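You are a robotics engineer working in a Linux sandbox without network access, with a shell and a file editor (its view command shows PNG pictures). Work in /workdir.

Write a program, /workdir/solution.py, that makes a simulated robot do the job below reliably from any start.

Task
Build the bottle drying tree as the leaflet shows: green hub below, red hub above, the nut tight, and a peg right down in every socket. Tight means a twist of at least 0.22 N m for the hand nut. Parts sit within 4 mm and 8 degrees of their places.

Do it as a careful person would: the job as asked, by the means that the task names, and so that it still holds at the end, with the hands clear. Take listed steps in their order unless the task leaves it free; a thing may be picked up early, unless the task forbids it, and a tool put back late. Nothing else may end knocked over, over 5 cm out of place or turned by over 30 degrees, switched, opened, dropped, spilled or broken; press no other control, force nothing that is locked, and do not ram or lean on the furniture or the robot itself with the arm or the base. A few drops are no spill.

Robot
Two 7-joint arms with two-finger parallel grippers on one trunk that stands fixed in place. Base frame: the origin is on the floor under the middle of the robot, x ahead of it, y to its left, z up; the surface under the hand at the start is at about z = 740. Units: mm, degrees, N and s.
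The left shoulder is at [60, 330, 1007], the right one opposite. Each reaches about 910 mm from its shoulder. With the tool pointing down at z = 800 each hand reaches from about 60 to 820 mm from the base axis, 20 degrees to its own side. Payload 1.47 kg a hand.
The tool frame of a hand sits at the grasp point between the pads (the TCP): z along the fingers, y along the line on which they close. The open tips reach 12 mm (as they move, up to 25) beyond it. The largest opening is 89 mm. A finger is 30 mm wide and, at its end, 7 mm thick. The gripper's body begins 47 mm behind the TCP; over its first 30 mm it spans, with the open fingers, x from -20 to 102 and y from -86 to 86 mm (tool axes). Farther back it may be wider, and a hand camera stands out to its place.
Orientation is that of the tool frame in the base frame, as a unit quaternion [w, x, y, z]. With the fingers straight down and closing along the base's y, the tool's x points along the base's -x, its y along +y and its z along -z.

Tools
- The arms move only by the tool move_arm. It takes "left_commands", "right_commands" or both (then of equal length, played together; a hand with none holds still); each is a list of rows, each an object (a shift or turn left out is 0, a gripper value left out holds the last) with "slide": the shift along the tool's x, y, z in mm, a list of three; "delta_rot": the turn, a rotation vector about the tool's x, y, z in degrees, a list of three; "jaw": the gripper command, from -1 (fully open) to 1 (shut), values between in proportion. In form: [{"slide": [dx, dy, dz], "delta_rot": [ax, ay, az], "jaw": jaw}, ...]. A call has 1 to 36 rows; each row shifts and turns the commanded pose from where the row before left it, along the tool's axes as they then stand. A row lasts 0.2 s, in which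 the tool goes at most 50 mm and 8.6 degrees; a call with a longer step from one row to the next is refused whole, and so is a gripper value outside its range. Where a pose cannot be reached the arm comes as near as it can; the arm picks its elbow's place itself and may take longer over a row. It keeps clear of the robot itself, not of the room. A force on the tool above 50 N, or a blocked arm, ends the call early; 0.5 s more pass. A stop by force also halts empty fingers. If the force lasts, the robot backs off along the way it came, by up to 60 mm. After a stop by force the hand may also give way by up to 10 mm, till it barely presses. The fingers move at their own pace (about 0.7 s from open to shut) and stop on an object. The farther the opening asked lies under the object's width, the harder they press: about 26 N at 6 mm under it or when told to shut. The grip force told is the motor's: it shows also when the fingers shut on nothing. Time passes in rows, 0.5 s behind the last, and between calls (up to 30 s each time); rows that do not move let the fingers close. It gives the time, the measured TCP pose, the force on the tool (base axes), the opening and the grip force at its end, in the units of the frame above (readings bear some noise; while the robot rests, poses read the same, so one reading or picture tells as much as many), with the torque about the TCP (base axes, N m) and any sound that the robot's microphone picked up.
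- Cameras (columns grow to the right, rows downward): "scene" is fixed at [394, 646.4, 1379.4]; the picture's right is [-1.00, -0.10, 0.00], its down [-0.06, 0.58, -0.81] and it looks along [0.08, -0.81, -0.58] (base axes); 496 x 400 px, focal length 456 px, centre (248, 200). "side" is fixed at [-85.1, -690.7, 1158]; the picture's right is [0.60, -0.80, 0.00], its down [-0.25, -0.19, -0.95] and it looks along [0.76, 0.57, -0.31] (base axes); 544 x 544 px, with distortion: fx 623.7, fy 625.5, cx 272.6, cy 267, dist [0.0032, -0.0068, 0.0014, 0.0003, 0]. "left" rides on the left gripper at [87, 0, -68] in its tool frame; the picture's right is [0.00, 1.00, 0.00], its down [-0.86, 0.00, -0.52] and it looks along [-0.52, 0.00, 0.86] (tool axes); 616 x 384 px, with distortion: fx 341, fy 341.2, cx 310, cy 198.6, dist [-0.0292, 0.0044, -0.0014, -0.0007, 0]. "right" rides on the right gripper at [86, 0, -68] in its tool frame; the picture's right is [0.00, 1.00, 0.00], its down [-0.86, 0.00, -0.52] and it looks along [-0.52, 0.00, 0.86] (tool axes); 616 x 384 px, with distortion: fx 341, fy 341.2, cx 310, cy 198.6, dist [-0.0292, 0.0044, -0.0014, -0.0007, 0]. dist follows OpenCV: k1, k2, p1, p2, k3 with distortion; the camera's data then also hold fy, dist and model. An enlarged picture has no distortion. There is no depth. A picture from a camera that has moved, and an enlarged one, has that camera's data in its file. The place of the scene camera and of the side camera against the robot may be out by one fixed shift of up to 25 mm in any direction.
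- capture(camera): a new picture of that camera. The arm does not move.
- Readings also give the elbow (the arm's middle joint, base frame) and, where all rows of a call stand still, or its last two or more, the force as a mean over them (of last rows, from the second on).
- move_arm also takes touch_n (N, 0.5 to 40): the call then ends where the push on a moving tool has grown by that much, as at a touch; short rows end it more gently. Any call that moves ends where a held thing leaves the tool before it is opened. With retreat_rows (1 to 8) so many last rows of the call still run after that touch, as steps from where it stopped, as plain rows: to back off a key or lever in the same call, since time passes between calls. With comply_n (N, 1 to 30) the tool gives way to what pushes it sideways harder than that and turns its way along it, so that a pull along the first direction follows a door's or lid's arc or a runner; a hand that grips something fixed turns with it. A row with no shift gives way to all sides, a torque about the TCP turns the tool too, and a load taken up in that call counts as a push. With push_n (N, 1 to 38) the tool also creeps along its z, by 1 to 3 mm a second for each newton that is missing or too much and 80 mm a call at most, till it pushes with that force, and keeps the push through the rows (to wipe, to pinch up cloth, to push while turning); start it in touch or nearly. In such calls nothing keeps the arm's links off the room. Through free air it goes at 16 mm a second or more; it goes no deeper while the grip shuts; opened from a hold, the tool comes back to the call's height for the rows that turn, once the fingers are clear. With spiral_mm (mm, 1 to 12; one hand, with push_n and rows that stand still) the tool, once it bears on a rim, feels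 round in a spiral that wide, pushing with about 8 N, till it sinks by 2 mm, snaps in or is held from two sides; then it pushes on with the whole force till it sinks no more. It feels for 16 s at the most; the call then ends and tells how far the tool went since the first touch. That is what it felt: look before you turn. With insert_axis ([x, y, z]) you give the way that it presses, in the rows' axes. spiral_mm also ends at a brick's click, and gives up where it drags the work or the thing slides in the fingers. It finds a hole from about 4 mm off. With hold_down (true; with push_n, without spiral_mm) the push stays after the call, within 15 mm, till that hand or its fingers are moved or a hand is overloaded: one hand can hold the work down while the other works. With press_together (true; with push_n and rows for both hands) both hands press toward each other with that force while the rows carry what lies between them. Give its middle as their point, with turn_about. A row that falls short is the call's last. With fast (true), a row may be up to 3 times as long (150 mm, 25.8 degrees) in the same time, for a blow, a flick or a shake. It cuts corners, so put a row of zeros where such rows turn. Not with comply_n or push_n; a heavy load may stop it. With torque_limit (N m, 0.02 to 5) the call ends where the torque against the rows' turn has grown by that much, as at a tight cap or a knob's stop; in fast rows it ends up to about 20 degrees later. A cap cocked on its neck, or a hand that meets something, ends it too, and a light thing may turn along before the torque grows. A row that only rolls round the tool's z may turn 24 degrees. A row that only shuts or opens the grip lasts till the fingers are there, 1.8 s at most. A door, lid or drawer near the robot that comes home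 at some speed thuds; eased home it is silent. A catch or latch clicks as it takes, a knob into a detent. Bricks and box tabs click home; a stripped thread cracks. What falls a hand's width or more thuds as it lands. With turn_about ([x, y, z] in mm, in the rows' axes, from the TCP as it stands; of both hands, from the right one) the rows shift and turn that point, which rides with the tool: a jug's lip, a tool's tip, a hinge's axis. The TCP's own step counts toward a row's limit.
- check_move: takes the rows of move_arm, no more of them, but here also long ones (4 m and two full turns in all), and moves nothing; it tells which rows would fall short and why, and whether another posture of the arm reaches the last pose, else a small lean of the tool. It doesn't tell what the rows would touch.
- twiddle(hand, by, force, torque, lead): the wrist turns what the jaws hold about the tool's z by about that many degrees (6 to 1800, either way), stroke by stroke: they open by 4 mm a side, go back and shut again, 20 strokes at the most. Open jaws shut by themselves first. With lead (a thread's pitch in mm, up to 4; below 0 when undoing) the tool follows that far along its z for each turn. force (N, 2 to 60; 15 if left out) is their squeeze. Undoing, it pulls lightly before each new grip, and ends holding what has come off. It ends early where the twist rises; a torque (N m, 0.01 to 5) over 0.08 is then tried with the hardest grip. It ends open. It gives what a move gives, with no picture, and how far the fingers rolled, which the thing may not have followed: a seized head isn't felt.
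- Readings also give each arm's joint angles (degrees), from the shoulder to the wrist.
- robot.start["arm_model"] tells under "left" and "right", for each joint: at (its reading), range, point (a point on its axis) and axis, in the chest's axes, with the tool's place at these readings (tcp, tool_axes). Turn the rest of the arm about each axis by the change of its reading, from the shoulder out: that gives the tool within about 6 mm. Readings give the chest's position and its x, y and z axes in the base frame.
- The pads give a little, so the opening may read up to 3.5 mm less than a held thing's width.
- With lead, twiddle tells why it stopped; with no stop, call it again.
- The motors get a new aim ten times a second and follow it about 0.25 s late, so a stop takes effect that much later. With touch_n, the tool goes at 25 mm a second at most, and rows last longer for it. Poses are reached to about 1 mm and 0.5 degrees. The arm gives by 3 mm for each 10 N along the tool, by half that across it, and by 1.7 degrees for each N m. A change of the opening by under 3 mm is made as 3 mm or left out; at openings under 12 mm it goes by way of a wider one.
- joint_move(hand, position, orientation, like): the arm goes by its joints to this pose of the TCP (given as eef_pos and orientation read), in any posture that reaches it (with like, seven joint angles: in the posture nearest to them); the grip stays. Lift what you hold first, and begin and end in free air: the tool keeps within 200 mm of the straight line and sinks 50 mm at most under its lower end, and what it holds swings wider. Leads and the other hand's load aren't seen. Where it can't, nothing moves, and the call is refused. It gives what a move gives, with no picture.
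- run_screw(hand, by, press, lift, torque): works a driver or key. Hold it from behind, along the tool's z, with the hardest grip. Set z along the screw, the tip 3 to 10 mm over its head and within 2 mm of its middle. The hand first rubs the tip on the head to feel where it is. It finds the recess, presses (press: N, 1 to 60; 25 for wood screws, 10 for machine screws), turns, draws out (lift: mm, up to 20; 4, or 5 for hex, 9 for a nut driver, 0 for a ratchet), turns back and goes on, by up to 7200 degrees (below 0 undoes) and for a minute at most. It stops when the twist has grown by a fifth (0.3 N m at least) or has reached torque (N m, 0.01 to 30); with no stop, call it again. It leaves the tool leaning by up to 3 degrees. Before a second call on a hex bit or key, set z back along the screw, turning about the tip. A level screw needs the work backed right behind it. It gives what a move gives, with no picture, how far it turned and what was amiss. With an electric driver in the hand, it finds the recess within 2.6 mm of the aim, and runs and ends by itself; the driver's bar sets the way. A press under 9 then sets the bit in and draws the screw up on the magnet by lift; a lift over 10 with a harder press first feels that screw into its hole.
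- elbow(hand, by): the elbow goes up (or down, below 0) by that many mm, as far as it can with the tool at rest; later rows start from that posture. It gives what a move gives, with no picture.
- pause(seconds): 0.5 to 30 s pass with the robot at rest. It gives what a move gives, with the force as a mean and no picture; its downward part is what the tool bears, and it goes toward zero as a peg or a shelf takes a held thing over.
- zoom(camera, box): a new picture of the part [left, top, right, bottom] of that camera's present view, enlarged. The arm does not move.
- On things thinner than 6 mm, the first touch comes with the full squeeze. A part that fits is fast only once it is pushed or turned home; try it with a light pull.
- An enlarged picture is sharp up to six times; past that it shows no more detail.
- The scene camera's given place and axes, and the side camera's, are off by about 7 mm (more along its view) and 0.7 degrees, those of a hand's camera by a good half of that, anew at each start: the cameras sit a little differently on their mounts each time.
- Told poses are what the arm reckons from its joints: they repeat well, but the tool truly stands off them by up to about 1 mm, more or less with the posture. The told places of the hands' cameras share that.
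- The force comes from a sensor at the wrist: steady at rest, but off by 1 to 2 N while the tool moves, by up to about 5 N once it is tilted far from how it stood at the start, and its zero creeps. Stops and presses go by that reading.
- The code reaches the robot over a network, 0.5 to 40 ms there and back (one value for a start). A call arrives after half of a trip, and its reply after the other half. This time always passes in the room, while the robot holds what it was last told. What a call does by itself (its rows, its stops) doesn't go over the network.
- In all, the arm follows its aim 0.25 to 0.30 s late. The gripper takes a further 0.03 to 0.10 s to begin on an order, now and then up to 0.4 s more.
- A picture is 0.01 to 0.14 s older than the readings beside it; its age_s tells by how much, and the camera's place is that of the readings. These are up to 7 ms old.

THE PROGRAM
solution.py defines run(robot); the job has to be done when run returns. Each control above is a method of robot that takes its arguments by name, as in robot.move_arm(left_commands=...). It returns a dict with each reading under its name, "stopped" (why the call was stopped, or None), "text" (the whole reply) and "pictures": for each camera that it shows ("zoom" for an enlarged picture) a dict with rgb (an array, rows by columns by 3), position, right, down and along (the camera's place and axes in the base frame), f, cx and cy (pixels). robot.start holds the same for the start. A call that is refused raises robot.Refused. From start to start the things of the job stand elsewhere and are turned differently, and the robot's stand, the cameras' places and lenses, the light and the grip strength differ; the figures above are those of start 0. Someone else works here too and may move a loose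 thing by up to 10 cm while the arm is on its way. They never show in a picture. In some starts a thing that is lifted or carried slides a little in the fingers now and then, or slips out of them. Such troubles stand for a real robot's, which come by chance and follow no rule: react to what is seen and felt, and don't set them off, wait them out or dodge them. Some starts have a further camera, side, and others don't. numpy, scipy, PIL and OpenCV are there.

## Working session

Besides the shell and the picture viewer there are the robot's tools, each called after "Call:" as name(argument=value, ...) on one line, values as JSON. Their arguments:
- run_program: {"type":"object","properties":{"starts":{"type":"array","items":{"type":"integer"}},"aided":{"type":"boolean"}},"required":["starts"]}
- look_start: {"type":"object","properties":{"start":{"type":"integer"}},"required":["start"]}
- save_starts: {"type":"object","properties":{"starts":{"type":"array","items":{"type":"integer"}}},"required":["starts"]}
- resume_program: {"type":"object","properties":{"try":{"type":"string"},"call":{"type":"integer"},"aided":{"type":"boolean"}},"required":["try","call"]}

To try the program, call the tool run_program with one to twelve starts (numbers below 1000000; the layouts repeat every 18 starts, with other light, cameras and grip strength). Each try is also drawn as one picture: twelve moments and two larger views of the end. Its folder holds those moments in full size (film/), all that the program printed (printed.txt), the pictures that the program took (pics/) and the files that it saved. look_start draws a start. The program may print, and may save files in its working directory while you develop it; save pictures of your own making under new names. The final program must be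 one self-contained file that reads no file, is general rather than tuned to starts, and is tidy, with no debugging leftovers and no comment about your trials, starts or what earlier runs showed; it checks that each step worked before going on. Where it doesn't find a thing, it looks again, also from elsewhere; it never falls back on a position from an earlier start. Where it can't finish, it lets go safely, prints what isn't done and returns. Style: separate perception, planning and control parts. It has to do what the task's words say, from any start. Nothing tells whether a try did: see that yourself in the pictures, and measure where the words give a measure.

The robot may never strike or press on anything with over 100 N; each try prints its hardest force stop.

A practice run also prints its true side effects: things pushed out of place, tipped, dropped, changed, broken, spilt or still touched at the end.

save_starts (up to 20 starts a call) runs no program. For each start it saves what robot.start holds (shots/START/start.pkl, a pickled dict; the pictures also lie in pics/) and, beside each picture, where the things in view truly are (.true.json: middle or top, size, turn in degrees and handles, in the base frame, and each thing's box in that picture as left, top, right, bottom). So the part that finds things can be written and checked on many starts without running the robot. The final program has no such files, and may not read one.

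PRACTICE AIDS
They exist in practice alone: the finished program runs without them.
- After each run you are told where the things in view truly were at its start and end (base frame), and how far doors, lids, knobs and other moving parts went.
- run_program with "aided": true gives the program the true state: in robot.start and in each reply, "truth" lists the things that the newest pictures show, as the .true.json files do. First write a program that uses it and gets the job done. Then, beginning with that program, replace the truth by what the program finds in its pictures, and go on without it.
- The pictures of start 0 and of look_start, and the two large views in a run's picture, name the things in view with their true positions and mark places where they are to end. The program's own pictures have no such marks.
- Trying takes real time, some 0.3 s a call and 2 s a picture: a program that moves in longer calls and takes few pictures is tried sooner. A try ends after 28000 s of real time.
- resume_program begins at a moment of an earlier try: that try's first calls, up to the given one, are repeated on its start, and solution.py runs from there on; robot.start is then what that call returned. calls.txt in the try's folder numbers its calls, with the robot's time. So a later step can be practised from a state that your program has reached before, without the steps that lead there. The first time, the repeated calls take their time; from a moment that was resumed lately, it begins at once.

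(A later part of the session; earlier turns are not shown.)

Call:
run_program(starts=[0], aided=true)

```text
start 0: the program ran to its end; ended at 532 s after 311 calls; force stops 0; side effects: none; picture: runs/006_start0/film.png
truly, at the start (base frame, mm): drip dish middle [566.0, -75.0, 844.0], turned 75.0 degrees; green hub middle [377.0, 53.0, 770.0], turned -39.0 degrees; red hub middle [359.0, -238.0, 770.0], turned 151.0 degrees; spacer middle [571.0, 110.0, 760.0], turned -149.0 degrees; drying peg middle [527.0, 261.0, 805.0], turned -88.0 degrees; drying peg middle [606.0, 264.0, 805.0], turned -88.0 degrees; drying peg middle [528.0, 211.0, 805.0], turned -88.0 degrees; drying peg middle [608.0, 214.0, 805.0], turned -88.0 degrees; drying peg middle [412.0, -383.0, 805.0], turned -105.0 degrees; drying peg middle [490.0, -404.0, 805.0], turned -105.0 degrees; drying peg middle [399.0, -432.0, 805.0], turned -105.0 degrees; drying peg middle [477.0, -452.0, 805.0], turned -105.0 degrees; hand nut middle [502.0, -300.0, 751.0], turned 19.0 degrees; peg block middle [444.0, -418.0, 755.0], turned -105.0 degrees; peg block middle [567.0, 238.0, 755.0], turned -88.0 degrees; leaflet middle [778.0, -366.0, 873.0], turned -108.0 degrees
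truly, at the end (base frame, mm): drip dish middle [566.0, -75.0, 844.0], turned 75.0 degrees; green hub middle [566.0, -76.0, 804.0], turned 165.0 degrees; red hub middle [566.0, -75.0, 904.0], turned 75.0 degrees; spacer middle [566.0, -75.0, 854.0], turned 74.0 degrees; drying peg middle [536.0, -24.0, 834.0], turned -162.0 degrees; drying peg middle [618.0, -46.0, 833.0], turned 132.0 degrees; drying peg middle [528.0, 212.0, 805.0], turned -89.0 degrees; drying peg middle [608.0, 214.0, 805.0], turned -89.0 degrees; drying peg middle [412.0, -383.0, 805.0], turned -105.0 degrees; drying peg middle [490.0, -404.0, 805.0], turned -105.0 degrees; drying peg middle [399.0, -432.0, 805.0], turned -105.0 degrees; drying peg middle [477.0, -452.0, 805.0], turned -105.0 degrees; hand nut middle [566.0, -75.0, 945.0], turned -147.0 degrees; peg block middle [444.0, -418.0, 755.0], turned -105.0 degrees
66.0, -75.0, 844.0], 75.0, 0, [740.0, 947.0])]
[254] costs [0.26 0.24 0.24 0.24 0.27] [0.24  inf  inf  inf 0.07]
[255] path 2 [ 22.32  36.38  -2.78  75.98 -22.    86.88 131.77]
[259]    fit 16 peg sup 0.98 at [606.24 263.49 745.  ] yaw -88.0 d [ 0.52  0.22  0.   -0.    0.   -0.  ]
[264] around None pos [607.7 259.2 853.5] F [-0.02 -1.39  1.22] M [ 0.09 -0.04 -0.03] open 30.1 0.1
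[266] shut None pos [607.7 259.2 853.6] F [-0.03 -1.35  1.23] M [ 0.08 -0.05 -0.03] open 11.2 26.3
[268] lift6 None pos [607.6 258.6 859. ] F [-0.08 -1.33  0.97] M [ 0.1  -0.04 -0.04] open 11.2 26.0
[270] lifted None pos [607.9 259.1 978.8] F [ 0.06 -1.38  1.52] M [ 0.06 -0.03 -0.02] open 11.2 25.6
[270] path 2 [ 14.97  48.01   6.17  63.24  34.09  68.55 -14.1 ]
[274]    fit 17 peg sup 0.91 at [613.39 -49.12 828.4 ] yaw 131.1 d [ 0.85  0.11 -0.73 -0.36 -0.03 -0.2 ]
[275]    fit 18 greenhub sup 0.93 at [565.49 -74.83 774.14] yaw 164.5 d [ 0.1  -0.98 -0.02  0.04  0.02 -0.25]
[281] 0 None [ 0.42 -0.81 -1.09 -0.21 -0.09  0.22] [ 0.1  -0.22 -0.01]
[283] -3 None [ 0.08  1.12 -2.52  0.48 -0.1   0.03] [ 0.18 -0.38 -0.01]
[285] -6 None [-0.13  0.64 -4.9   0.05  0.28 -0.11] [ 0.14 -0.75  1.72]
[287] -9 None [ 0.05  0.42 -5.19 -0.32 -0.14 -0.3 ] [-1.11 -0.3   5.76]
[289] -12 None [-0.18 -0.45 -7.1  -0.24  0.2   0.36] [-1.45  0.14 10.66]
[291] -15 None [ -0.9   -0.78 -13.15  -0.26   0.66  -0.01] [-0.81 -0.64 10.88]
[293] -18 None [  0.33  -0.53 -19.11  -0.07  -0.24  -0.22] [-0.46 -0.45 11.06]
[295] -21 None [  0.12  -0.05 -21.06   0.33  -0.05   0.06] [-0.53 -0.11 10.71]
[297] -24 None [  0.01  -0.43 -24.32  -0.13   0.05  -0.04] [ 0.44 -0.68 10.58]
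[299] -27 None [ -0.02  -0.07 -25.43  -0.13   0.05  -0.04] [-0.37  0.42 11.57]
[301] -30 None [ -0.19   0.2  -25.57   0.05   0.24   0.33] [ 0.43 -0.43 15.5 ]
[303] -33 None [ -0.55  -0.6  -33.16  -0.2    0.28   0.01] [-0.09 -0.33 15.7 ]
[305] -36 None [ -0.24  -0.44 -33.15  -0.13   0.05  -0.04] [ 0.15 -0.61 18.36]
[308] [([536.0, -24.0, 834.0], -162.0, 41, [784.0, 884.0]), ([618.0, -46.0, 833.0], 132.0, 42, [784.0, 883.0]), ([528.0, 212.0, 805.0], -89.0, 0, [745.0, 865.0]), ([608.0, 214.0, 805.0], -89.0, 0, [745.0, 865.0]), ([412.0, -383.0, 805.0], -105.0, 0, [745.0, 865.0]), ([490.0, -404.0, 805.0], -105.0, 0, [745.0, 865.0]), ([399.0, -432.0, 805.0], -105.0, 0, [745.0, 865.0]), ([477.0, -452.0, 805.0], -105.0, 0, [745.0, 865.0])]
[309] [([566.0, -75.0, 844.0], 75.0, 0, [740.0, 947.0])]
[309] path 1 [-34.49 -35.77   0.01 126.79   0.    88.98  -4.51]
```

```bash
cd /workdir; grep -v -E "^(left_|right_|chest|time_s)" runs/006_start0/printed.txt | sed -E "s/'right_(orient|joint|elbow)[^']*', //g" | cut -c1-420 | head -128
```

```text
[4] path 1 [ -34.49  -35.75    0.01  126.77    0.     88.97 -124.51]
[6] path 1 [ -34.55  -35.78   -0.01  126.78   -0.01   88.99 -124.53]
[9] costs [0.33 0.34 1.13 0.98  inf  inf 1.19 0.98] [0.29 0.14 0.35 0.23 0.28 0.13 0.35 0.35]
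[10] path 1 [ 72.86  19.57  -4.03 118.71 -40.56  74.78 -37.35]
[15]    fit 1 greenhub sup 0.98 at [376.94  52.37 739.68] yaw -39.1 d [ 0.35 -0.53 -0.32  0.03  0.03 -0.07]
[20] around None pos [372.5  46.5 804.3] F [-0.39 -1.22  0.02] M [ 0.11 -0.03  0.06] open 49.9 0.0
[22] shut None pos [372.6  46.5 804.4] F [-0.24 -1.26  0.22] M [ 0.11 -0.06  0.06] open 32.0 26.1
[24] lift6 None pos [372.5  47.  810.4] F [-0.03 -1.25 -0.43] M [0.11 0.03 0.09] open 32.0 25.6
[26] lifted None pos [372.6  46.6 930.8] F [-0.13 -1.62 -0.51] M [ 0.15 -0.01  0.09] open 32.0 26.3
[26] path 2 [15.68 26.53 10.54 84.11 46.46 68.31 82.62]
[30]    fit 2 greenhub sup 0.99 at [564.86 -74.89 962.8 ] yaw 164.8 d [-0.28 -0.87 -0.62 -0.05 -0.43  0.21]
[36]    fit 3 post sup 0.86 at [565.49 -75.16 739.87] yaw 75.0 d [-0.29  0.45 -0.13 -0.    0.   -0.02]
[41] miss [-0.56  0.09 -0.34  0.1   0.    0.34]
[42] above None pos [ 567.9  -68.7 1014.4] F [ 1.12  0.22 -0.09] M [ 0.06  0.09 -0.11] open 32.0 26.4
[45] entry None pos [567.1 -68.6 987. ] F [1.67 2.57 0.66] M [ 0.21 -0.01 -0.09] open 32.0 26.3
[45] z 182.86853625080676
[47] slide None pos [567.9 -67.9 937.8] F [2.04 2.52 0.61] M [ 0.14  0.06 -0.12] open 32.0 25.7
[47] miss [-0.19 -0.2  -0.77  0.4   0.23  0.32]
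[49] slide None pos [568.  -68.1 891.3] F [1.77 4.68 1.17] M [ 0.06  0.09 -0.15] open 32.0 25.4
[49] miss [ 0.03 -0.36  0.53  0.11 -0.07  0.11]
[51] slide None pos [568.2 -68.5 843.2] F [0.33 6.3  1.47] M [ 0.07  0.07 -0.06] open 32.0 26.0
[51] miss [-0.17 -0.3   0.23 -0.14 -0.15  0.  ]
[53] seat stopped in row 9 (left hand): the force on the tool changed by as much as was asked; the commanded pose now lies on the row's line, as far along as the tool got pos [568.1 -68.4 838.6] F [1.23 4.3  1.19] M [ 0.09  0.05 -0.11] open 32.0 26.2
[53] z 34.488097304539
[56] [([566.0, -76.0, 804.0], 165.0, 0, [774.0, 834.0])]
[56] costs [0.45 0.51  inf  inf 1.26 1.07 0.44 0.52] [0.92 0.26 0.94 0.31 0.92 0.26 0.9  0.23]
[57] path 2 [ 103.49   35.93  -71.57  144.17  -15.59   -6.18 -111.32]
[62]    fit 4 spacer sup 1.00 at [570.34 109.79 739.86] yaw -149.0 d [ 0.67 -0.16 -0.14 -0.02  0.01 -0.  ]
[67] around None pos [564.1 108.8 780.2] F [-0.16 -1.21 -0.38] M [ 0.13 -0.07  0.12] open 46.7 0.0
[69] shut None pos [564.1 108.8 780.1] F [-0.2  -1.24 -0.35] M [ 0.14 -0.05  0.12] open 30.1 25.4
[71] lift6 None pos [563.4 108.8 785.4] F [ 0.05 -1.2  -0.55] M [ 0.14 -0.03  0.13] open 30.1 26.2
[73] lifted None pos [563.2 108.9 905.5] F [-0.24 -1.31 -0.65] M [ 0.14 -0.06  0.13] open 30.1 26.0
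[73] path 2 [19.92 44.81  7.37 54.77 35.64 91.19 74.71]
[77]    fit 5 spacer sup 1.00 at [564.97 -74.48 962.29] yaw 74.9 d [-0.11 -0.51 -0.34  0.2  -0.12 -0.1 ]
[83]    fit 6 post sup 0.84 at [565.97 -74.3  740.25] yaw 74.8 d [ 0.96 -0.24  0.39 -0.    0.   -0.16]
[88] miss [-0.    0.29 -0.17 -0.03 -0.05 -0.15]
[89] above None pos [570.4 -69.8 990.3] F [ 1.22 -0.37  0.91] M [ 0.12  0.04 -0.1 ] open 30.1 26.2
[92] entry None pos [570.3 -69.3 963.2] F [-0.77 -1.91  1.7 ] M [ 0.    0.09 -0.04] open 30.1 25.7
[92] z 183.273352923179
[94] slide None pos [570.3 -69.6 934.7] F [-0.55 -2.52  1.67] M [ 0.    0.1  -0.05] open 30.1 26.2
[94] miss [ 0.3  -0.13 -0.16  0.01 -0.18 -0.31]
[96] slide None pos [570.2 -69.3 906.1] F [-2.06 -0.36  2.27] M [ 0.09  0.07 -0.1 ] open 30.1 26.0
[96] miss [ 0.4   0.17 -0.89  0.22  0.03 -0.02]
[98] slide None pos [570.2 -69.3 879.4] F [ 1.4  -0.08  0.59] M [ 0.03  0.11 -0.11] open 30.1 26.0
[98] miss [ 0.48  0.1   0.23  0.13 -0.1   0.04]
[100] seat stopped in row 9 (left hand): the force on the tool changed by as much as was asked; the commanded pose now lies on the row's line, as far along as the tool got pos [570.3 -69.4 874.1] F [1.26 0.   1.67] M [ 0.11  0.09 -0.12] open 30.1 25.5
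[100] z 94.16434008369026
[103] [([566.0, -75.0, 854.0], 74.0, 0, [834.0, 874.0])]
[103] path 1 [-34.49 -35.77   0.01 126.79   0.    88.98  55.5 ]
[105] costs [1.82 1.32 1.82  inf 1.37 0.69 1.82  inf] [0.   0.01 0.   0.01 0.   0.01 0.   0.01]
[106] path 1 [ 16.91  -6.8    0.   138.81   0.27  62.99   0.78]
[109]    fit 7 redhub sup 0.96 at [ 358.71 -239.    740.21] yaw 151.2 d [-0.24  1.01  0.21 -0.01  0.03  0.22]
[114] around None pos [ 361.  -238.9  806.4] F [-0.47 -0.23  0.18] M [ 0.01 -0.08  0.01] open 49.9 0.0
[116] shut None pos [ 361.  -238.9  806.4] F [-0.3  -0.41  0.2 ] M [ 0.   -0.07  0.  ] open 32.0 25.6
[118] lift6 None pos [ 360.5 -239.1  812.7] F [-0.09 -0.04 -0.86] M [-0.01 -0.02  0.  ] open 32.0 25.4
[120] lifted None pos [ 360.3 -239.1  932.6] F [-0.24 -0.22 -0.75] M [ 0.03 -0.04 -0.01] open 32.0 25.6
[120] path 1 [19.36 19.33  1.62 82.57 14.14 80.76 78.82]
[124]    fit 8 redhub sup 0.99 at [566.06 -74.99 961.97] yaw 75.0 d [ 0.46  0.68 -0.18  0.05  0.01 -0.15]
[130]    fit 9 post sup 0.86 at [565.99 -76.   740.53] yaw 74.9 d [-1.63 -0.46  0.28  0.   -0.    0.13]
[132] miss [ 0.08 -0.01  0.15  0.14 -0.04 -0.12]
[133] above None pos [ 567.   -77.6 1016.6] F [-0.11 -0.33 -0.84] M [ 0.05  0.   -0.01] open 32.0 25.7
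[136] entry None pos [566.4 -77.  991.5] F [ 2.34 -0.91  0.15] M [-0.01 -0.22 -0.01] open 32.0 25.5
[136] z 185.35657540832824
[138] slide None pos [566.9 -77.5 974.6] F [ 0.66 -0.63 -0.9 ] M [ 0.05 -0.12 -0.03] open 32.0 25.9
[138] miss [-0.3   0.48 -0.06  0.36  0.22  0.06]
[140] slide None pos [566.5 -77.6 959.3] F [ 1.58 -0.55 -0.85] M [ 0.   -0.1  -0.01] open 32.0 26.4
[140] miss [ 0.21  0.38 -0.86 -0.04 -0.39  0.06]
[142] slide None pos [566.8 -76.8 946.3] F [ 0.24 -0.54 -0.66] M [ 0.01 -0.07 -0.02] open 32.0 25.6
[142] miss [ 0.7   0.69  0.65  0.31 -0.08 -0.39]
[144] seat None pos [567.6 -76.9 940.3] F [-1.17 -0.93  2.94] M [0.06 0.08 0.  ] open 32.0 26.0
[144] z 134.16850254886117
[147] [([566.0, -75.0, 904.0], 75.0, 0, [874.0, 934.0])]
[147] costs [0.59] [0.01]
[148] path 2 [  3.89   6.16   0.   132.85   0.    40.98 -15.09]
[152]    fit 10 nut sup 0.75 at [ 501.85 -300.89  739.99] yaw 19.0 d [-0.43 -0.79 -0.01 -0.   -0.   -0.01]
[157] around None pos [ 502.9 -300.6  768.2] F [-0.17 -0.31 -0.21] M [ 0.05 -0.03  0.  ] open 53.1 0.1
[159] shut None pos [ 502.9 -300.6  768.3] F [-0.16 -0.42 -0.06] M [ 0.05 -0.04  0.  ] open 38.7 25.9
[161] lift6 None pos [ 502.4 -300.8  773.8] F [ 0.12 -0.31 -0.26] M [ 0.05  0.01 -0.01] open 38.7 26.2
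[163] lifted None pos [ 502.  -300.6  894.3] F [-0.08 -0.3  -0.49] M [ 0.04  0.01 -0.01] open 38.7 26.2
[163] path 2 [  26.76   17.74   -0.01   90.31    0.02   71.83 -108.19]
[167]    fit 11 nut sup 0.82 at [564.66 -75.64 964.15] yaw 134.7 d [ 2.22  0.1  -1.45 -0.01 -0.61  0.11]
[173]    fit 12 post sup 0.95 at [565.95 -75.31 740.71] yaw 74.9 d [ 0.65  0.22  0.17 -0.    0.    0.  ]
[178] miss [-0.32  0.21  0.14 -0.15  0.01  0.09]
[179] above None pos [567.1 -76.2 977.4] F [-0.02 -0.63 -0.35] M [0.09 0.01 0.  ] open 38.7 25.6
[182] touch stopped in row 7 (right hand): the force on the tool changed by as much as was asked; the commanded pose now lies on the row's line, as far along as the tool got pos [566.7 -75.9 975.2] F [-0.22 -0.23 -0.55] M [ 0.03  0.   -0.01] open 38.7 26.0
[182] nut z 208.3615033263834
[184] [([567.0, -76.0, 958.0], 134.0, 1, [946.0, 970.0])]
[184] time_s: 219.4
[185] None ['time_s: 239.4', 'right_eef_pos: [565.4, -75.0, 974.5]', 'right_contact_force: [0.0, -0.2, 0.0]', 'right_mean force: [-0.3, -0.27, -0.11]', 'right_moment: [0.04, 0.01, -0.01]', 'right_opening: 57.6', 'right_finger_force: 0.1', 'fingers rolled: 360.0', 'strokes: 3']
[186] [([566.0, -75.0, 953.0], 134.0, 0, [941.0, 964.0])]
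[187] [([566.0, -75.0, 844.0], 75.0, 0, [740.0, 947.0])]
[188] None ['time_s: 305.0', 'right_eef_pos: [565.7, -75.8, 970.5]', 'right_contact_force: [0.2, -0.7, -0.1]', 'right_mean force: [0.08, -0.68, -0.09]', 'right_moment: [0.1, 0.04, -0.01]', 'right_opening: 57.6', 'right_finger_force: 0.1', 'fingers rolled: 990.0', 'strokes: 7']
[189] [([566.0, -75.0, 949.0], -134.0, 0, [938.0, 961.0])]
[190] [([566.0, -75.0, 844.0], 75.0, 0, [740.0, 947.0])]
[191] None ['time_s: 368.1', 'right_eef_pos: [565.5, -75.5, 968.6]', 'right_contact_force: [0.2, -0.5, 0.1]', 'right_mean force: [0.08, -0.48, -0.04]', 'right_moment: [0.06, 0.03, -0.01]', 'right_opening: 57.6', 'right_finger_force: 0.0', 'fingers rolled: 900.0', 'strokes: 6']
[192] [([566.0, -75.0, 946.0], 47.0, 0, [935.0, 958.0])]
[193] [([566.0, -75.0, 844.0], 75.0, 0, [740.0, 947.0])]
[194] the twist at the wrist rose to the torque asked for ['time_s: 402.6', 'right_eef_pos: [565.5, -75.4, 968.3]', 'right_contact_force: [0.1, -0.8, -0.1]', 'right_mean force: [0.1, -0.74, -0.22]', 'right_moment: [0.12, 0.02, -0.01]', 'right_opening: 57.9', 'right_finger_force: 0.0', 'fingers rolled: 183.0', 'strokes: 4', 'stopped: the twist at the wrist rose to the torque asked for']
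[195] [([566.0, -75.0, 945.0], -147.0, 0, [934.0, 957.0])]
[196] [([566.0, -75.0, 844.0], 75.0, 0, [740.0, 947.0])]
[200] [([566.0, -75.0, 945.0], -147.0, 0, [934.0, 957.0])]
[200] path 1 [-34.54 -35.78   0.01 126.79   0.    88.99  25.49]
[202] costs [0.24 0.24 0.24 0.25 0.27] [0.01 0.06 0.49 0.06 0.1 ]
[203] path 1 [  9.75  37.57  -0.17  71.89  -1.65 100.48  -3.3 ]
[207]    fit 13 peg sup 0.72 at [525.82 261.77 744.99] yaw -88.0 d [-0.81 -1.15 -0.01 -0.01 -0.02  0.  ]
[212] around None pos [530.5 260.6 852.9] F [ 0.78 -1.07  1.71] M [ 0.1  -0.04 -0.07] open 29.6 0.1
[214] shut None pos [530.5 260.5 853. ] F [ 0.76 -1.05  1.72] M [ 0.09 -0.05 -0.06] open 11.2 26.3
[216] lift6 None pos [530.1 260.9 858.8] F [ 0.55 -0.85  1.63] M [ 0.06 -0.08 -0.05] open 11.2 25.7
[218] lifted None pos [530.  260.2 978.6] F [ 0.74 -0.95  1.13] M [ 0.09 -0.01 -0.06] open 11.2 25.9
[218] path 2 [ 39.06   4.79  -3.63 128.12 -13.68  28.04 -38.1 ]
[222]    fit 14 peg sup 0.82 at [539.39 -29.2  828.26] yaw -161.4 d [ 0.15 -0.1   0.32  0.11  0.75 -0.06]
[223]    fit 15 greenhub sup 0.98 at [565.33 -75.81 774.17] yaw 164.7 d [ 0.47  0.64 -0.54  0.07 -0.2  -0.22]
[230] 0 None [ 0.62  0.13  0.18 -0.23 -0.07 -0.07] [ 0.05 -0.12  0.26]
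[232] -3 None [-0.43 -0.54 -2.75  0.09 -0.08  0.04] [0.09 0.23 0.35]
[234] -6 None [ 0.32 -0.07 -6.21  0.09 -0.08  0.04] [-0.2   0.15 -0.03]
[236] -9 None [-0.74  0.32 -6.95 -0.19  0.24  0.1 ] [0.23 0.37 5.41]
[238] -12 None [ -1.7    0.32 -10.07  -0.03   0.11  -0.  ] [ 0.5   0.7  10.17]
[240] -15 None [ -1.42   0.16 -14.6    0.11   0.44   0.07] [-0.33 -0.02 10.69]
[242] -18 None [ -0.76   0.5  -18.25   0.13   0.05  -0.04] [ 0.37 -0.3  10.56]
[244] -21 None [ -0.2    0.14 -20.84   0.03  -0.06  -0.08] [-0.17 -0.83 10.52]
[246] -24 None [ -0.09   0.23 -23.55   0.03  -0.    -0.01] [-0.01 -1.26  9.98]
[248] -27 None [ -0.03   0.07 -27.07   0.19  -0.03   0.01] [-0.44 -1.11 10.96]
[250] -30 None [ -0.49  -0.   -27.15   0.08  -0.05   0.11] [ 0.31  0.53 17.33]
[253] [([536.0, -24.0, 834.0], -162.0, 41, [784.0, 884.0]), ([606.0, 264.0, 805.0], -88.0, 0, [745.0, 865.0]), ([528.0, 211.0, 805.0], -88.0, 0, [745.0, 865.0]), ([608.0, 214.0, 805.0], -88.0, 0, [745.0, 865.0]), ([412.0, -383.0, 805.0], -105.0, 0, [745.0, 865.0]), ([490.0, -404.0, 805.0], -105.0, 0, [745.0, 865.0]), ([399.0, -432.0, 805.0], -105.0, 0, [745.0, 865.0]), ([477.0, -452.0, 805.0], -105.0, 0, [745.0, 865.
[254] [([566.0, -75.0, 844.0], 75.0, 0, [740.0, 947.0])]
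[254] costs [0.26 0.24 0.24 0.24 0.27] [0.24  inf  inf  inf 0.07]
[255] path 2 [ 22.32  36.38  -2.78  75.98 -22.    86.88 131.77]
[259]    fit 16 peg sup 0.98 at [606.24 263.49 745.  ] yaw -88.0 d [ 0.52  0.22  0.   -0.    0.   -0.  ]
```

```bash
cd /workdir && ls -la . src dev runs && cat dev/build.sh && cat src/00_head.py src/10_parts.py
```

```text
.:
total 84
drwxr-xr-x  9 agent agent  4096 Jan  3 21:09 .
drwxr-xr-x 22 root  root   4096 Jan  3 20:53 ..
drwxr-xr-x  2 agent agent  4096 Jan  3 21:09 __pycache__
drwxr-xr-x  2 agent agent  4096 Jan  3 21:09 dev
drwxr-xr-x  2 agent agent  4096 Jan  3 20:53 pics
drwxr-xr-x  7 agent agent  4096 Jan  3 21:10 runs
drwxr-xr-x 20 agent agent  4096 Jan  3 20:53 shots
-rw-r--r--  1 agent agent 46878 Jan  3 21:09 solution.py
drwxr-xr-x  2 agent agent  4096 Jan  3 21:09 src
drwxr-xr-x  3 agent agent  4096 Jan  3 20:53 start0

dev:
total 60
drwxr-xr-x 2 agent agent 4096 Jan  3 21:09 .
drwxr-xr-x 9 agent agent 4096 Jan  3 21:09 ..
-rw-r--r-- 1 agent agent  293 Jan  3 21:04 C0.pkl
-rw-r--r-- 1 agent agent 5260 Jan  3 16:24 base0.py
-rwxr-xr-x 1 agent agent  238 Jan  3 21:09 build.sh
-rw-r--r-- 1 agent agent 1195 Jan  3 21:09 dbg.py
-rw-r--r-- 1 agent agent 1857 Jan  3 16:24 e1.py
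-rw-r--r-- 1 agent agent 1816 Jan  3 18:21 e2.py
-rw-r--r-- 1 agent agent 6758 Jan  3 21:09 e3.py
-rw-r--r-- 1 agent agent  789 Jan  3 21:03 lib.py
-rw-r--r-- 1 agent agent 3379 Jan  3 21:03 meas.py
-rw-r--r-- 1 agent agent 3032 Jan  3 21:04 meas2.py
-rw-r--r-- 1 agent agent  676 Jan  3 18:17 mont.py

runs:
total 28
drwxr-xr-x 7 agent agent 4096 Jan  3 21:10 .
drwxr-xr-x 9 agent agent 4096 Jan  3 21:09 ..
drwxr-xr-x 2 agent agent 4096 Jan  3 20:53 002_start0
drwxr-xr-x 2 agent agent 4096 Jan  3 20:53 003_start0
drwxr-xr-x 2 agent agent 4096 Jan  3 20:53 004_start0
drwxr-xr-x 2 agent agent 4096 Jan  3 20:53 005_start0
drwxr-xr-x 5 agent agent 4096 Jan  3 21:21 006_start0

src:
total 56
drwxr-xr-x 2 agent agent  4096 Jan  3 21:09 .
drwxr-xr-x 9 agent agent  4096 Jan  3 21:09 ..
-rw-r--r-- 1 agent agent  6874 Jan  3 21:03 00_head.py
-rw-r--r-- 1 agent agent  6520 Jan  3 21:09 10_parts.py
-rw-r--r-- 1 agent agent  8668 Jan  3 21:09 20_fit.py
-rw-r--r-- 1 agent agent 11459 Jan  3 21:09 40_plan.py
-rw-r--r-- 1 agent agent  5404 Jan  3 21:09 50_control.py
#!/bin/bash
# build.sh [extra dev files]: concatenates src and the extras into solution.py
cd /workdir; cat src/*.py > solution.py; for f in "$@"; do cat dev/$f >> solution.py; done; python3 -m py_compile solution.py && wc -l solution.py
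"""Builds the bottle drying tree: green hub, spacer, red hub, hand nut, then the eight pegs.

Units are mm, degrees and N. Poses are 4 x 4 matrices, in the base frame unless named otherwise.
"""
import math
from dataclasses import dataclass, field

import cv2
import numpy as np
from scipy.optimize import least_squares
from scipy.spatial.transform import Rotation

# ======================================================================================
# Geometry
# ======================================================================================

X, Y, Z = np.eye(3)


def unit(v):
    v = np.asarray(v, float)
    return v / np.maximum(np.linalg.norm(v, axis=-1, keepdims=True), 1e-12)


def length(v):
    return np.linalg.norm(v, axis=-1)


def frame(axes=np.eye(3), origin=(0, 0, 0)):
    """Pose(s) from rotation matrices and origins."""
    axes, origin = np.asarray(axes, float), np.asarray(origin, float)
    pose = np.zeros(np.broadcast_shapes(axes.shape[:-2], origin.shape[:-1]) + (4, 4))
    pose[..., :3, :3], pose[..., :3, 3], pose[..., 3, 3] = axes, origin, 1
    return pose


def shift(v):
    return frame(origin=v)


def turn(vector):
    """Pose(s) that turn by rotation vectors."""
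    return frame(Rotation.from_rotvec(np.asarray(vector, float), degrees=True).as_matrix())


def spin(axis, angle):
    return turn(np.multiply.outer(angle, axis))


def turn_of(pose):
    return Rotation.from_matrix(pose[..., :3, :3]).as_rotvec(degrees=True)


def nudge(six):
    """Pose from a shift and a rotation vector."""
    return shift(six[:3]) @ turn(six[3:])


def inverse(pose):
    back = np.swapaxes(pose[..., :3, :3], -1, -2)
    return frame(back, -(back @ pose[..., :3, 3, None])[..., 0])


def rotate(pose, vectors):
    return np.asarray(vectors, float) @ np.swapaxes(pose[..., :3, :3], -1, -2)


def place(pose, points):
    origin = pose[..., :3, 3]
    return rotate(pose, points) + (origin if np.ndim(points) == 1 else origin[..., None, :])


def frame_along(axis, origin=(0, 0, 0)):
    """A pose whose z is the axis and whose y is level."""
    z = unit(axis)
    y = unit(np.cross(Z, z)) if abs(z[2]) < 0.9999 else unit(np.cross(z, X))
    return frame(np.array([np.cross(y, z), y, z]).T, origin)


def upright(x, y, z, yaw=0.0):
    return shift([x, y, z]) @ spin(Z, yaw)


def yaw_of(pose):
    return math.degrees(math.atan2(pose[1, 0], pose[0, 0]))


def angle_between(a, b):
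    return np.degrees(np.arccos(np.clip(np.sum(unit(a) * unit(b), -1), -1, 1)))


def wrap(angle, period=360.0):
    return (angle + period / 2) % period - period / 2


def grid(*values):
    """All combinations of the values, one flat array for each argument."""
    return [g.ravel() for g in np.meshgrid(*values, indexing="ij")]


def circle(radius, z=0.0, count=48):
    a = np.linspace(0, 2 * np.pi, count, endpoint=False)
    return np.c_[radius * np.cos(a), radius * np.sin(a), np.full(count, z)]


class Rod:
    """A solid cylinder along the z of its pose."""

    def __init__(self, radius, low, high, pose=np.eye(4)):
        self.radius, self.low, self.high, self.pose = radius, low, high, pose

    def hides(self, points, eye, grow):
        back = inverse(self.pose)
        p = place(back, points)
        d = place(back, eye) - p + 1e-9
        a, b = np.sum(d[:, :2] ** 2, 1), np.sum(p[:, :2] * d[:, :2], 1)
        root = b * b - a * (np.sum(p[:, :2] ** 2, 1) - (self.radius + grow) ** 2)
        half = np.sqrt(np.maximum(root, 0))
        ends = (np.array([[self.low - grow], [self.high + grow]]) - p[:, 2]) / d[:, 2]
        enter = np.maximum(np.maximum((-b - half) / a, ends.min(0)), 0)
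        leave = np.minimum(np.minimum((-b + half) / a, ends.max(0)), 1)
        return (root > 0) & (enter < leave)

    def sides(self, eye, count):
        """Points and directions of the two lines that bound the rod as seen from the eye."""
        e = place(inverse(self.pose), eye)
        spread = math.acos(min(1.0, self.radius / max(length(e[:2]), 1e-6)))
        a, z = grid(math.atan2(e[1], e[0]) + np.array([-spread, spread]),
                    np.linspace(self.low + 1, self.high - 1, count))
        points = np.c_[self.radius * np.cos(a), self.radius * np.sin(a), z]
        return place(self.pose, points), np.tile(self.pose[:3, 2], (len(a), 1))


class Box:
    """A solid box between two corners."""

    def __init__(self, low, high):
        self.low, self.high = np.minimum(low, high) * 1.0, np.maximum(low, high) * 1.0

    def hides(self, points, eye, grow):
        d = eye - points + 1e-9
        a, b = (self.low - grow - points) / d, (self.high + grow - points) / d
        return np.maximum(np.minimum(a, b).max(1), 0) < np.minimum(np.maximum(a, b).min(1), 1)

    def corners(self):
        return np.transpose(grid(*np.transpose([self.low, self.high])))


class Shape:
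    """The edges that a thing shows in a picture, and the solids that hide edges."""

    def __init__(self):
        self.points, self.directions = np.zeros((0, 3)), np.zeros((0, 3))
        self.solids, self.outlined = [], []

    def edge(self, points, directions):
        self.points = np.vstack([self.points, points])
        self.directions = np.vstack([self.directions, unit(np.broadcast_to(directions, points.shape))])

    def line(self, a, b, count):
        self.edge(np.linspace(a, b, count + 2)[1:-1], np.subtract(b, a))

    def curve(self, points):
        self.edge(points, np.roll(points, -1, 0) - np.roll(points, 1, 0))

    def ring(self, radius, z, count=48, pose=np.eye(4)):
        self.curve(place(pose, circle(radius, z, count)))

    def rectangle(self, half_x, half_y, z, count):
        corners = [(half_x, half_y, z), (-half_x, half_y, z), (-half_x, -half_y, z), (half_x, -half_y, z)]
        for i in range(4):
            self.line(corners[i - 1], corners[i], count)

    def rod(self, radius, low, high, count=16, pose=np.eye(4)):
        self.solids.append(Rod(radius, low, high, pose))
        if count:
            self.outlined.append((self.solids[-1], count))

    def box(self, half_x, half_y, low, high, upright_count, top_count):
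        self.solids.append(Box([-half_x, -half_y, low], [half_x, half_y, high]))
        self.rectangle(half_x, half_y, high, top_count)
        for x, y in zip(*grid([-half_x, half_x], [-half_y, half_y])):
            self.line((x, y, low), (x, y, high), upright_count)

    def outline(self, eye):
        """Points and directions of all edges, for an eye given in the shape's own frame."""
        pieces = [(self.points, self.directions)] + [rod.sides(eye, n) for rod, n in self.outlined]
        return np.vstack([p for p, _ in pieces]), np.vstack([d for _, d in pieces])

    def hides(self, points, eye, grow):
        hidden = np.zeros(len(points), bool)
        for solid in self.solids:
            hidden |= solid.hides(points, eye, grow)
        return hidden


# ======================================================================================
# The parts and the hand. A part's frame sits in the middle of its underside, z up.
# ======================================================================================

TABLE_Z = 740.0
COLLAR_Z, SHOULDER_Z, STUD_Z = 34.0, 192.5, 207.0
HUB_HEIGHT, SPACER_HEIGHT, NUT_HEIGHT, PEG_LENGTH = 60.0, 40.0, 23.0, 120.0
HALF_BORE, HALF_POST, THREAD_PITCH = 6.35, 5.85, 1.25
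SOCKET_DEPTH, HOLE_DEPTH = 30.0, 25.0
BLOCK_HOLES = [shift([x, y, 5.0]) for x, y in zip(*grid([-25.0, 25.0], [-40.0, 40.0]))]
SEAT_Z = {"green hub": COLLAR_Z, "spacer": COLLAR_Z + HUB_HEIGHT,
          "red hub": COLLAR_Z + HUB_HEIGHT + SPACER_HEIGHT, "nut": COLLAR_Z + 2 * HUB_HEIGHT + SPACER_HEIGHT}


@dataclass(eq=False)
class Kind:
    """What is known of a kind of part; balls (x, y, z, radius) stand for it in collision checks."""
    name: str
    shape: Shape
    balls: np.ndarray
    period: float = 360.0
    width: float = 0.0
    height: float = 0.0
    mouths: list = field(default_factory=list)


def balls_at(centres, radius):
    return np.c_[np.atleast_2d(centres), np.full(len(np.atleast_2d(centres)), radius)]


def column(radius, low, high, count, pose=np.eye(4)):
    return balls_at(place(pose, np.outer(np.linspace(low, high, count), Z)), radius)


def make_hub(name, first_socket):
    mouths = [spin(Z, first_socket + 90 * i) @ shift([37.5, 0, 34.5]) @ spin(Y, 42.0) for i in range(4)]
    shape, balls = Shape(), [column(16, 8, 52, 4)]
    shape.rod(16, 0, HUB_HEIGHT)
    shape.ring(16, HUB_HEIGHT)
    shape.ring(16, 0)
    shape.rectangle(HALF_BORE, HALF_BORE, HUB_HEIGHT, 8)
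    for mouth in mouths:
        shape.rod(9.75, -30, 0, 10, mouth)
        shape.rod(9.75, -36, -29, 0, mouth)
        shape.ring(9.75, 0, 24, mouth)
        shape.ring(7.5, 0, 20, mouth)
        balls += [column(10, -22, -8, 3, mouth), balls_at(place(mouth, circle(7.5, -2.5, 6)), 3.5)]
    return Kind(name, shape, np.vstack(balls), 90, 32.0, HUB_HEIGHT, mouths)


def make_spacer():
    shape = Shape()
    shape.rod(15, 0, SPACER_HEIGHT, 20)
    shape.ring(15, 0)
    shape.ring(15, SPACER_HEIGHT)
    shape.rectangle(HALF_BORE, HALF_BORE, SPACER_HEIGHT, 10)
    return Kind("spacer", shape, column(15.5, 8, 32, 3), 90, 30.0, SPACER_HEIGHT)


def make_nut():
    shape = Shape()
    lobes = 18.15 + 1.57 * np.cos(6 * np.linspace(0, 2 * np.pi, 96, endpoint=False))
    shape.curve(circle(lobes, 20.2, 96))
    shape.curve(circle(lobes, 7.4, 96))
    shape.ring(12.05, NUT_HEIGHT, 24)
    shape.rod(16.3, 7.4, 20.2, 0)
    shape.rod(11, 0, 22.5, 0)
    for i in range(6):
        shape.rod(4, 7.4, 20.2, 0, spin(Z, 60 * i) @ shift([15.5, 0, 0]))
    return Kind("nut", shape, balls_at(circle(8, 12, 6), 12), 60, 35.0, NUT_HEIGHT)


def make_peg():
    shape = Shape()
    shape.rod(5.6, 3.3, PEG_LENGTH - 3.3, 40)
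    for end, inward in ((0, 3.3), (PEG_LENGTH, -3.3)):
        shape.ring(3.9, end, 24)
        shape.ring(5.6, end + inward, 24)
    return Kind("peg", shape, column(6, 5, PEG_LENGTH - 5, 12), 360, 11.2, PEG_LENGTH)


def make_block():
    shape = Shape()
    shape.box(45, 60, 0, 30, 6, 24)
    shape.rectangle(45, 60, 0, 12)
    for hole in BLOCK_HOLES:
        shape.ring(6.7, HOLE_DEPTH, 12, hole)
    centres = np.transpose(grid(np.linspace(-32, 32, 4), np.linspace(-47, 47, 5), [16]))
    return Kind("block", shape, balls_at(centres, 18), 180, 90.0, 30.0)


def post_shape():
    shape = Shape()
    shape.box(HALF_POST, HALF_POST, COLLAR_Z, SHOULDER_Z, 70, 8)
    shape.rod(4, SHOULDER_Z, STUD_Z - 2, 8)
    shape.ring(3, STUD_Z, 16)
    return shape


def make_dish():
    shape = Shape()
    shape.ring(104.5, 29.8, 120)
    shape.ring(100.4, 27.9, 120)
    shape.ring(54.6, 21.6, 60)
    shape.rod(8.5, COLLAR_Z, STUD_Z, 0)
    balls = [balls_at(circle(100, 24, 44), 8), balls_at(circle(42, 10, 12), 14), column(20, 16, 16, 1),
             column(8.5, 40, 188, 20), column(4.5, 196, 203, 2)]
    return Kind("dish", shape, np.vstack(balls), 90, 210.0, STUD_Z)


LEAFLET_WIDTH, LEAFLET_TOP = 420.0, np.array([175.0, 0, 265.0])


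def make_leaflet():
    """Its frame is in the middle of its foot edge; it leans back along x."""
    across, up = grid(np.linspace(-0.5, 0.5, 15), np.linspace(0, 1, 12))
    sheet = np.outer(across, LEAFLET_WIDTH * Y) + np.outer(up, LEAFLET_TOP)
    return Kind("leaflet", Shape(), balls_at(sheet + [10, 0, -7], 25))


GREEN_HUB, RED_HUB = make_hub("green hub", 45), make_hub("red hub", 0)
SPACER, NUT, PEG, BLOCK, DISH, LEAFLET = (make_spacer(), make_nut(), make_peg(), make_block(), make_dish(),
                                          make_leaflet())
POST = post_shape()


class Thing:
    """A part, and where it is believed to be: in the base frame, or riding on a holder."""

    def __init__(self, kind, local, holder=None):
        self.kind, self.local, self.holder = kind, local, holder

    @property
    def pose(self):
        return self.local if self.holder is None else self.holder.pose @ self.local

    def put(self, pose, holder=None):
        self.local, self.holder = (pose if holder is None else inverse(holder.pose) @ pose), holder

    def balls(self, pose=None):
        return np.c_[place(self.pose if pose is None else pose, self.kind.balls[:, :3]), self.kind.balls[:, 3]]


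FULL_OPENING = 89.0
FINGERS_DOWN = frame(np.diag([-1.0, 1.0, -1.0]))


def tip_reach(opening):
    """How far the finger tips stand out beyond the TCP."""
    return math.sqrt(53 ** 2 - (opening / 2 - 10) ** 2) - 28


def finger_boxes(opening):
    """Pad, back and knuckle of the finger on the tool's +y side."""
    gap, tip = opening / 2, tip_reach(opening)
    return [Box([-15, gap, tip - 41], [15, gap + 7, tip]), Box([-8.5, gap, tip - 41], [8.5, gap + 14, tip - 10]),
            Box([-14, gap + 1, -47], [14, gap + 17, tip - 38])]


def hand_boxes(opening):
    """The hand's +y half; all but the finger are padded."""
    body = [([-7, opening / 2, -90], [7, 57 + 0.34 * opening, tip_reach(opening) - 52]),
            ([-23, 0, -80], [32, 52, -47]), ([-38, 0, -185], [38, 56, -80]), ([-57, 0, -120], [-33, 17, -84]),
            ([74, 0, -101], [110, 14, -66]), ([35, 0, -130], [85, 6, -88])]
    return finger_boxes(opening) + [Box(np.subtract(low, 2), np.add(high, 2)) for low, high in body]


def fingers_shape(opening):
    shape = Shape()
    for box in finger_boxes(opening):
        shape.solids += [box, Box(box.low * [1, -1, 1], box.high * [1, -1, 1])]
    return shape
```

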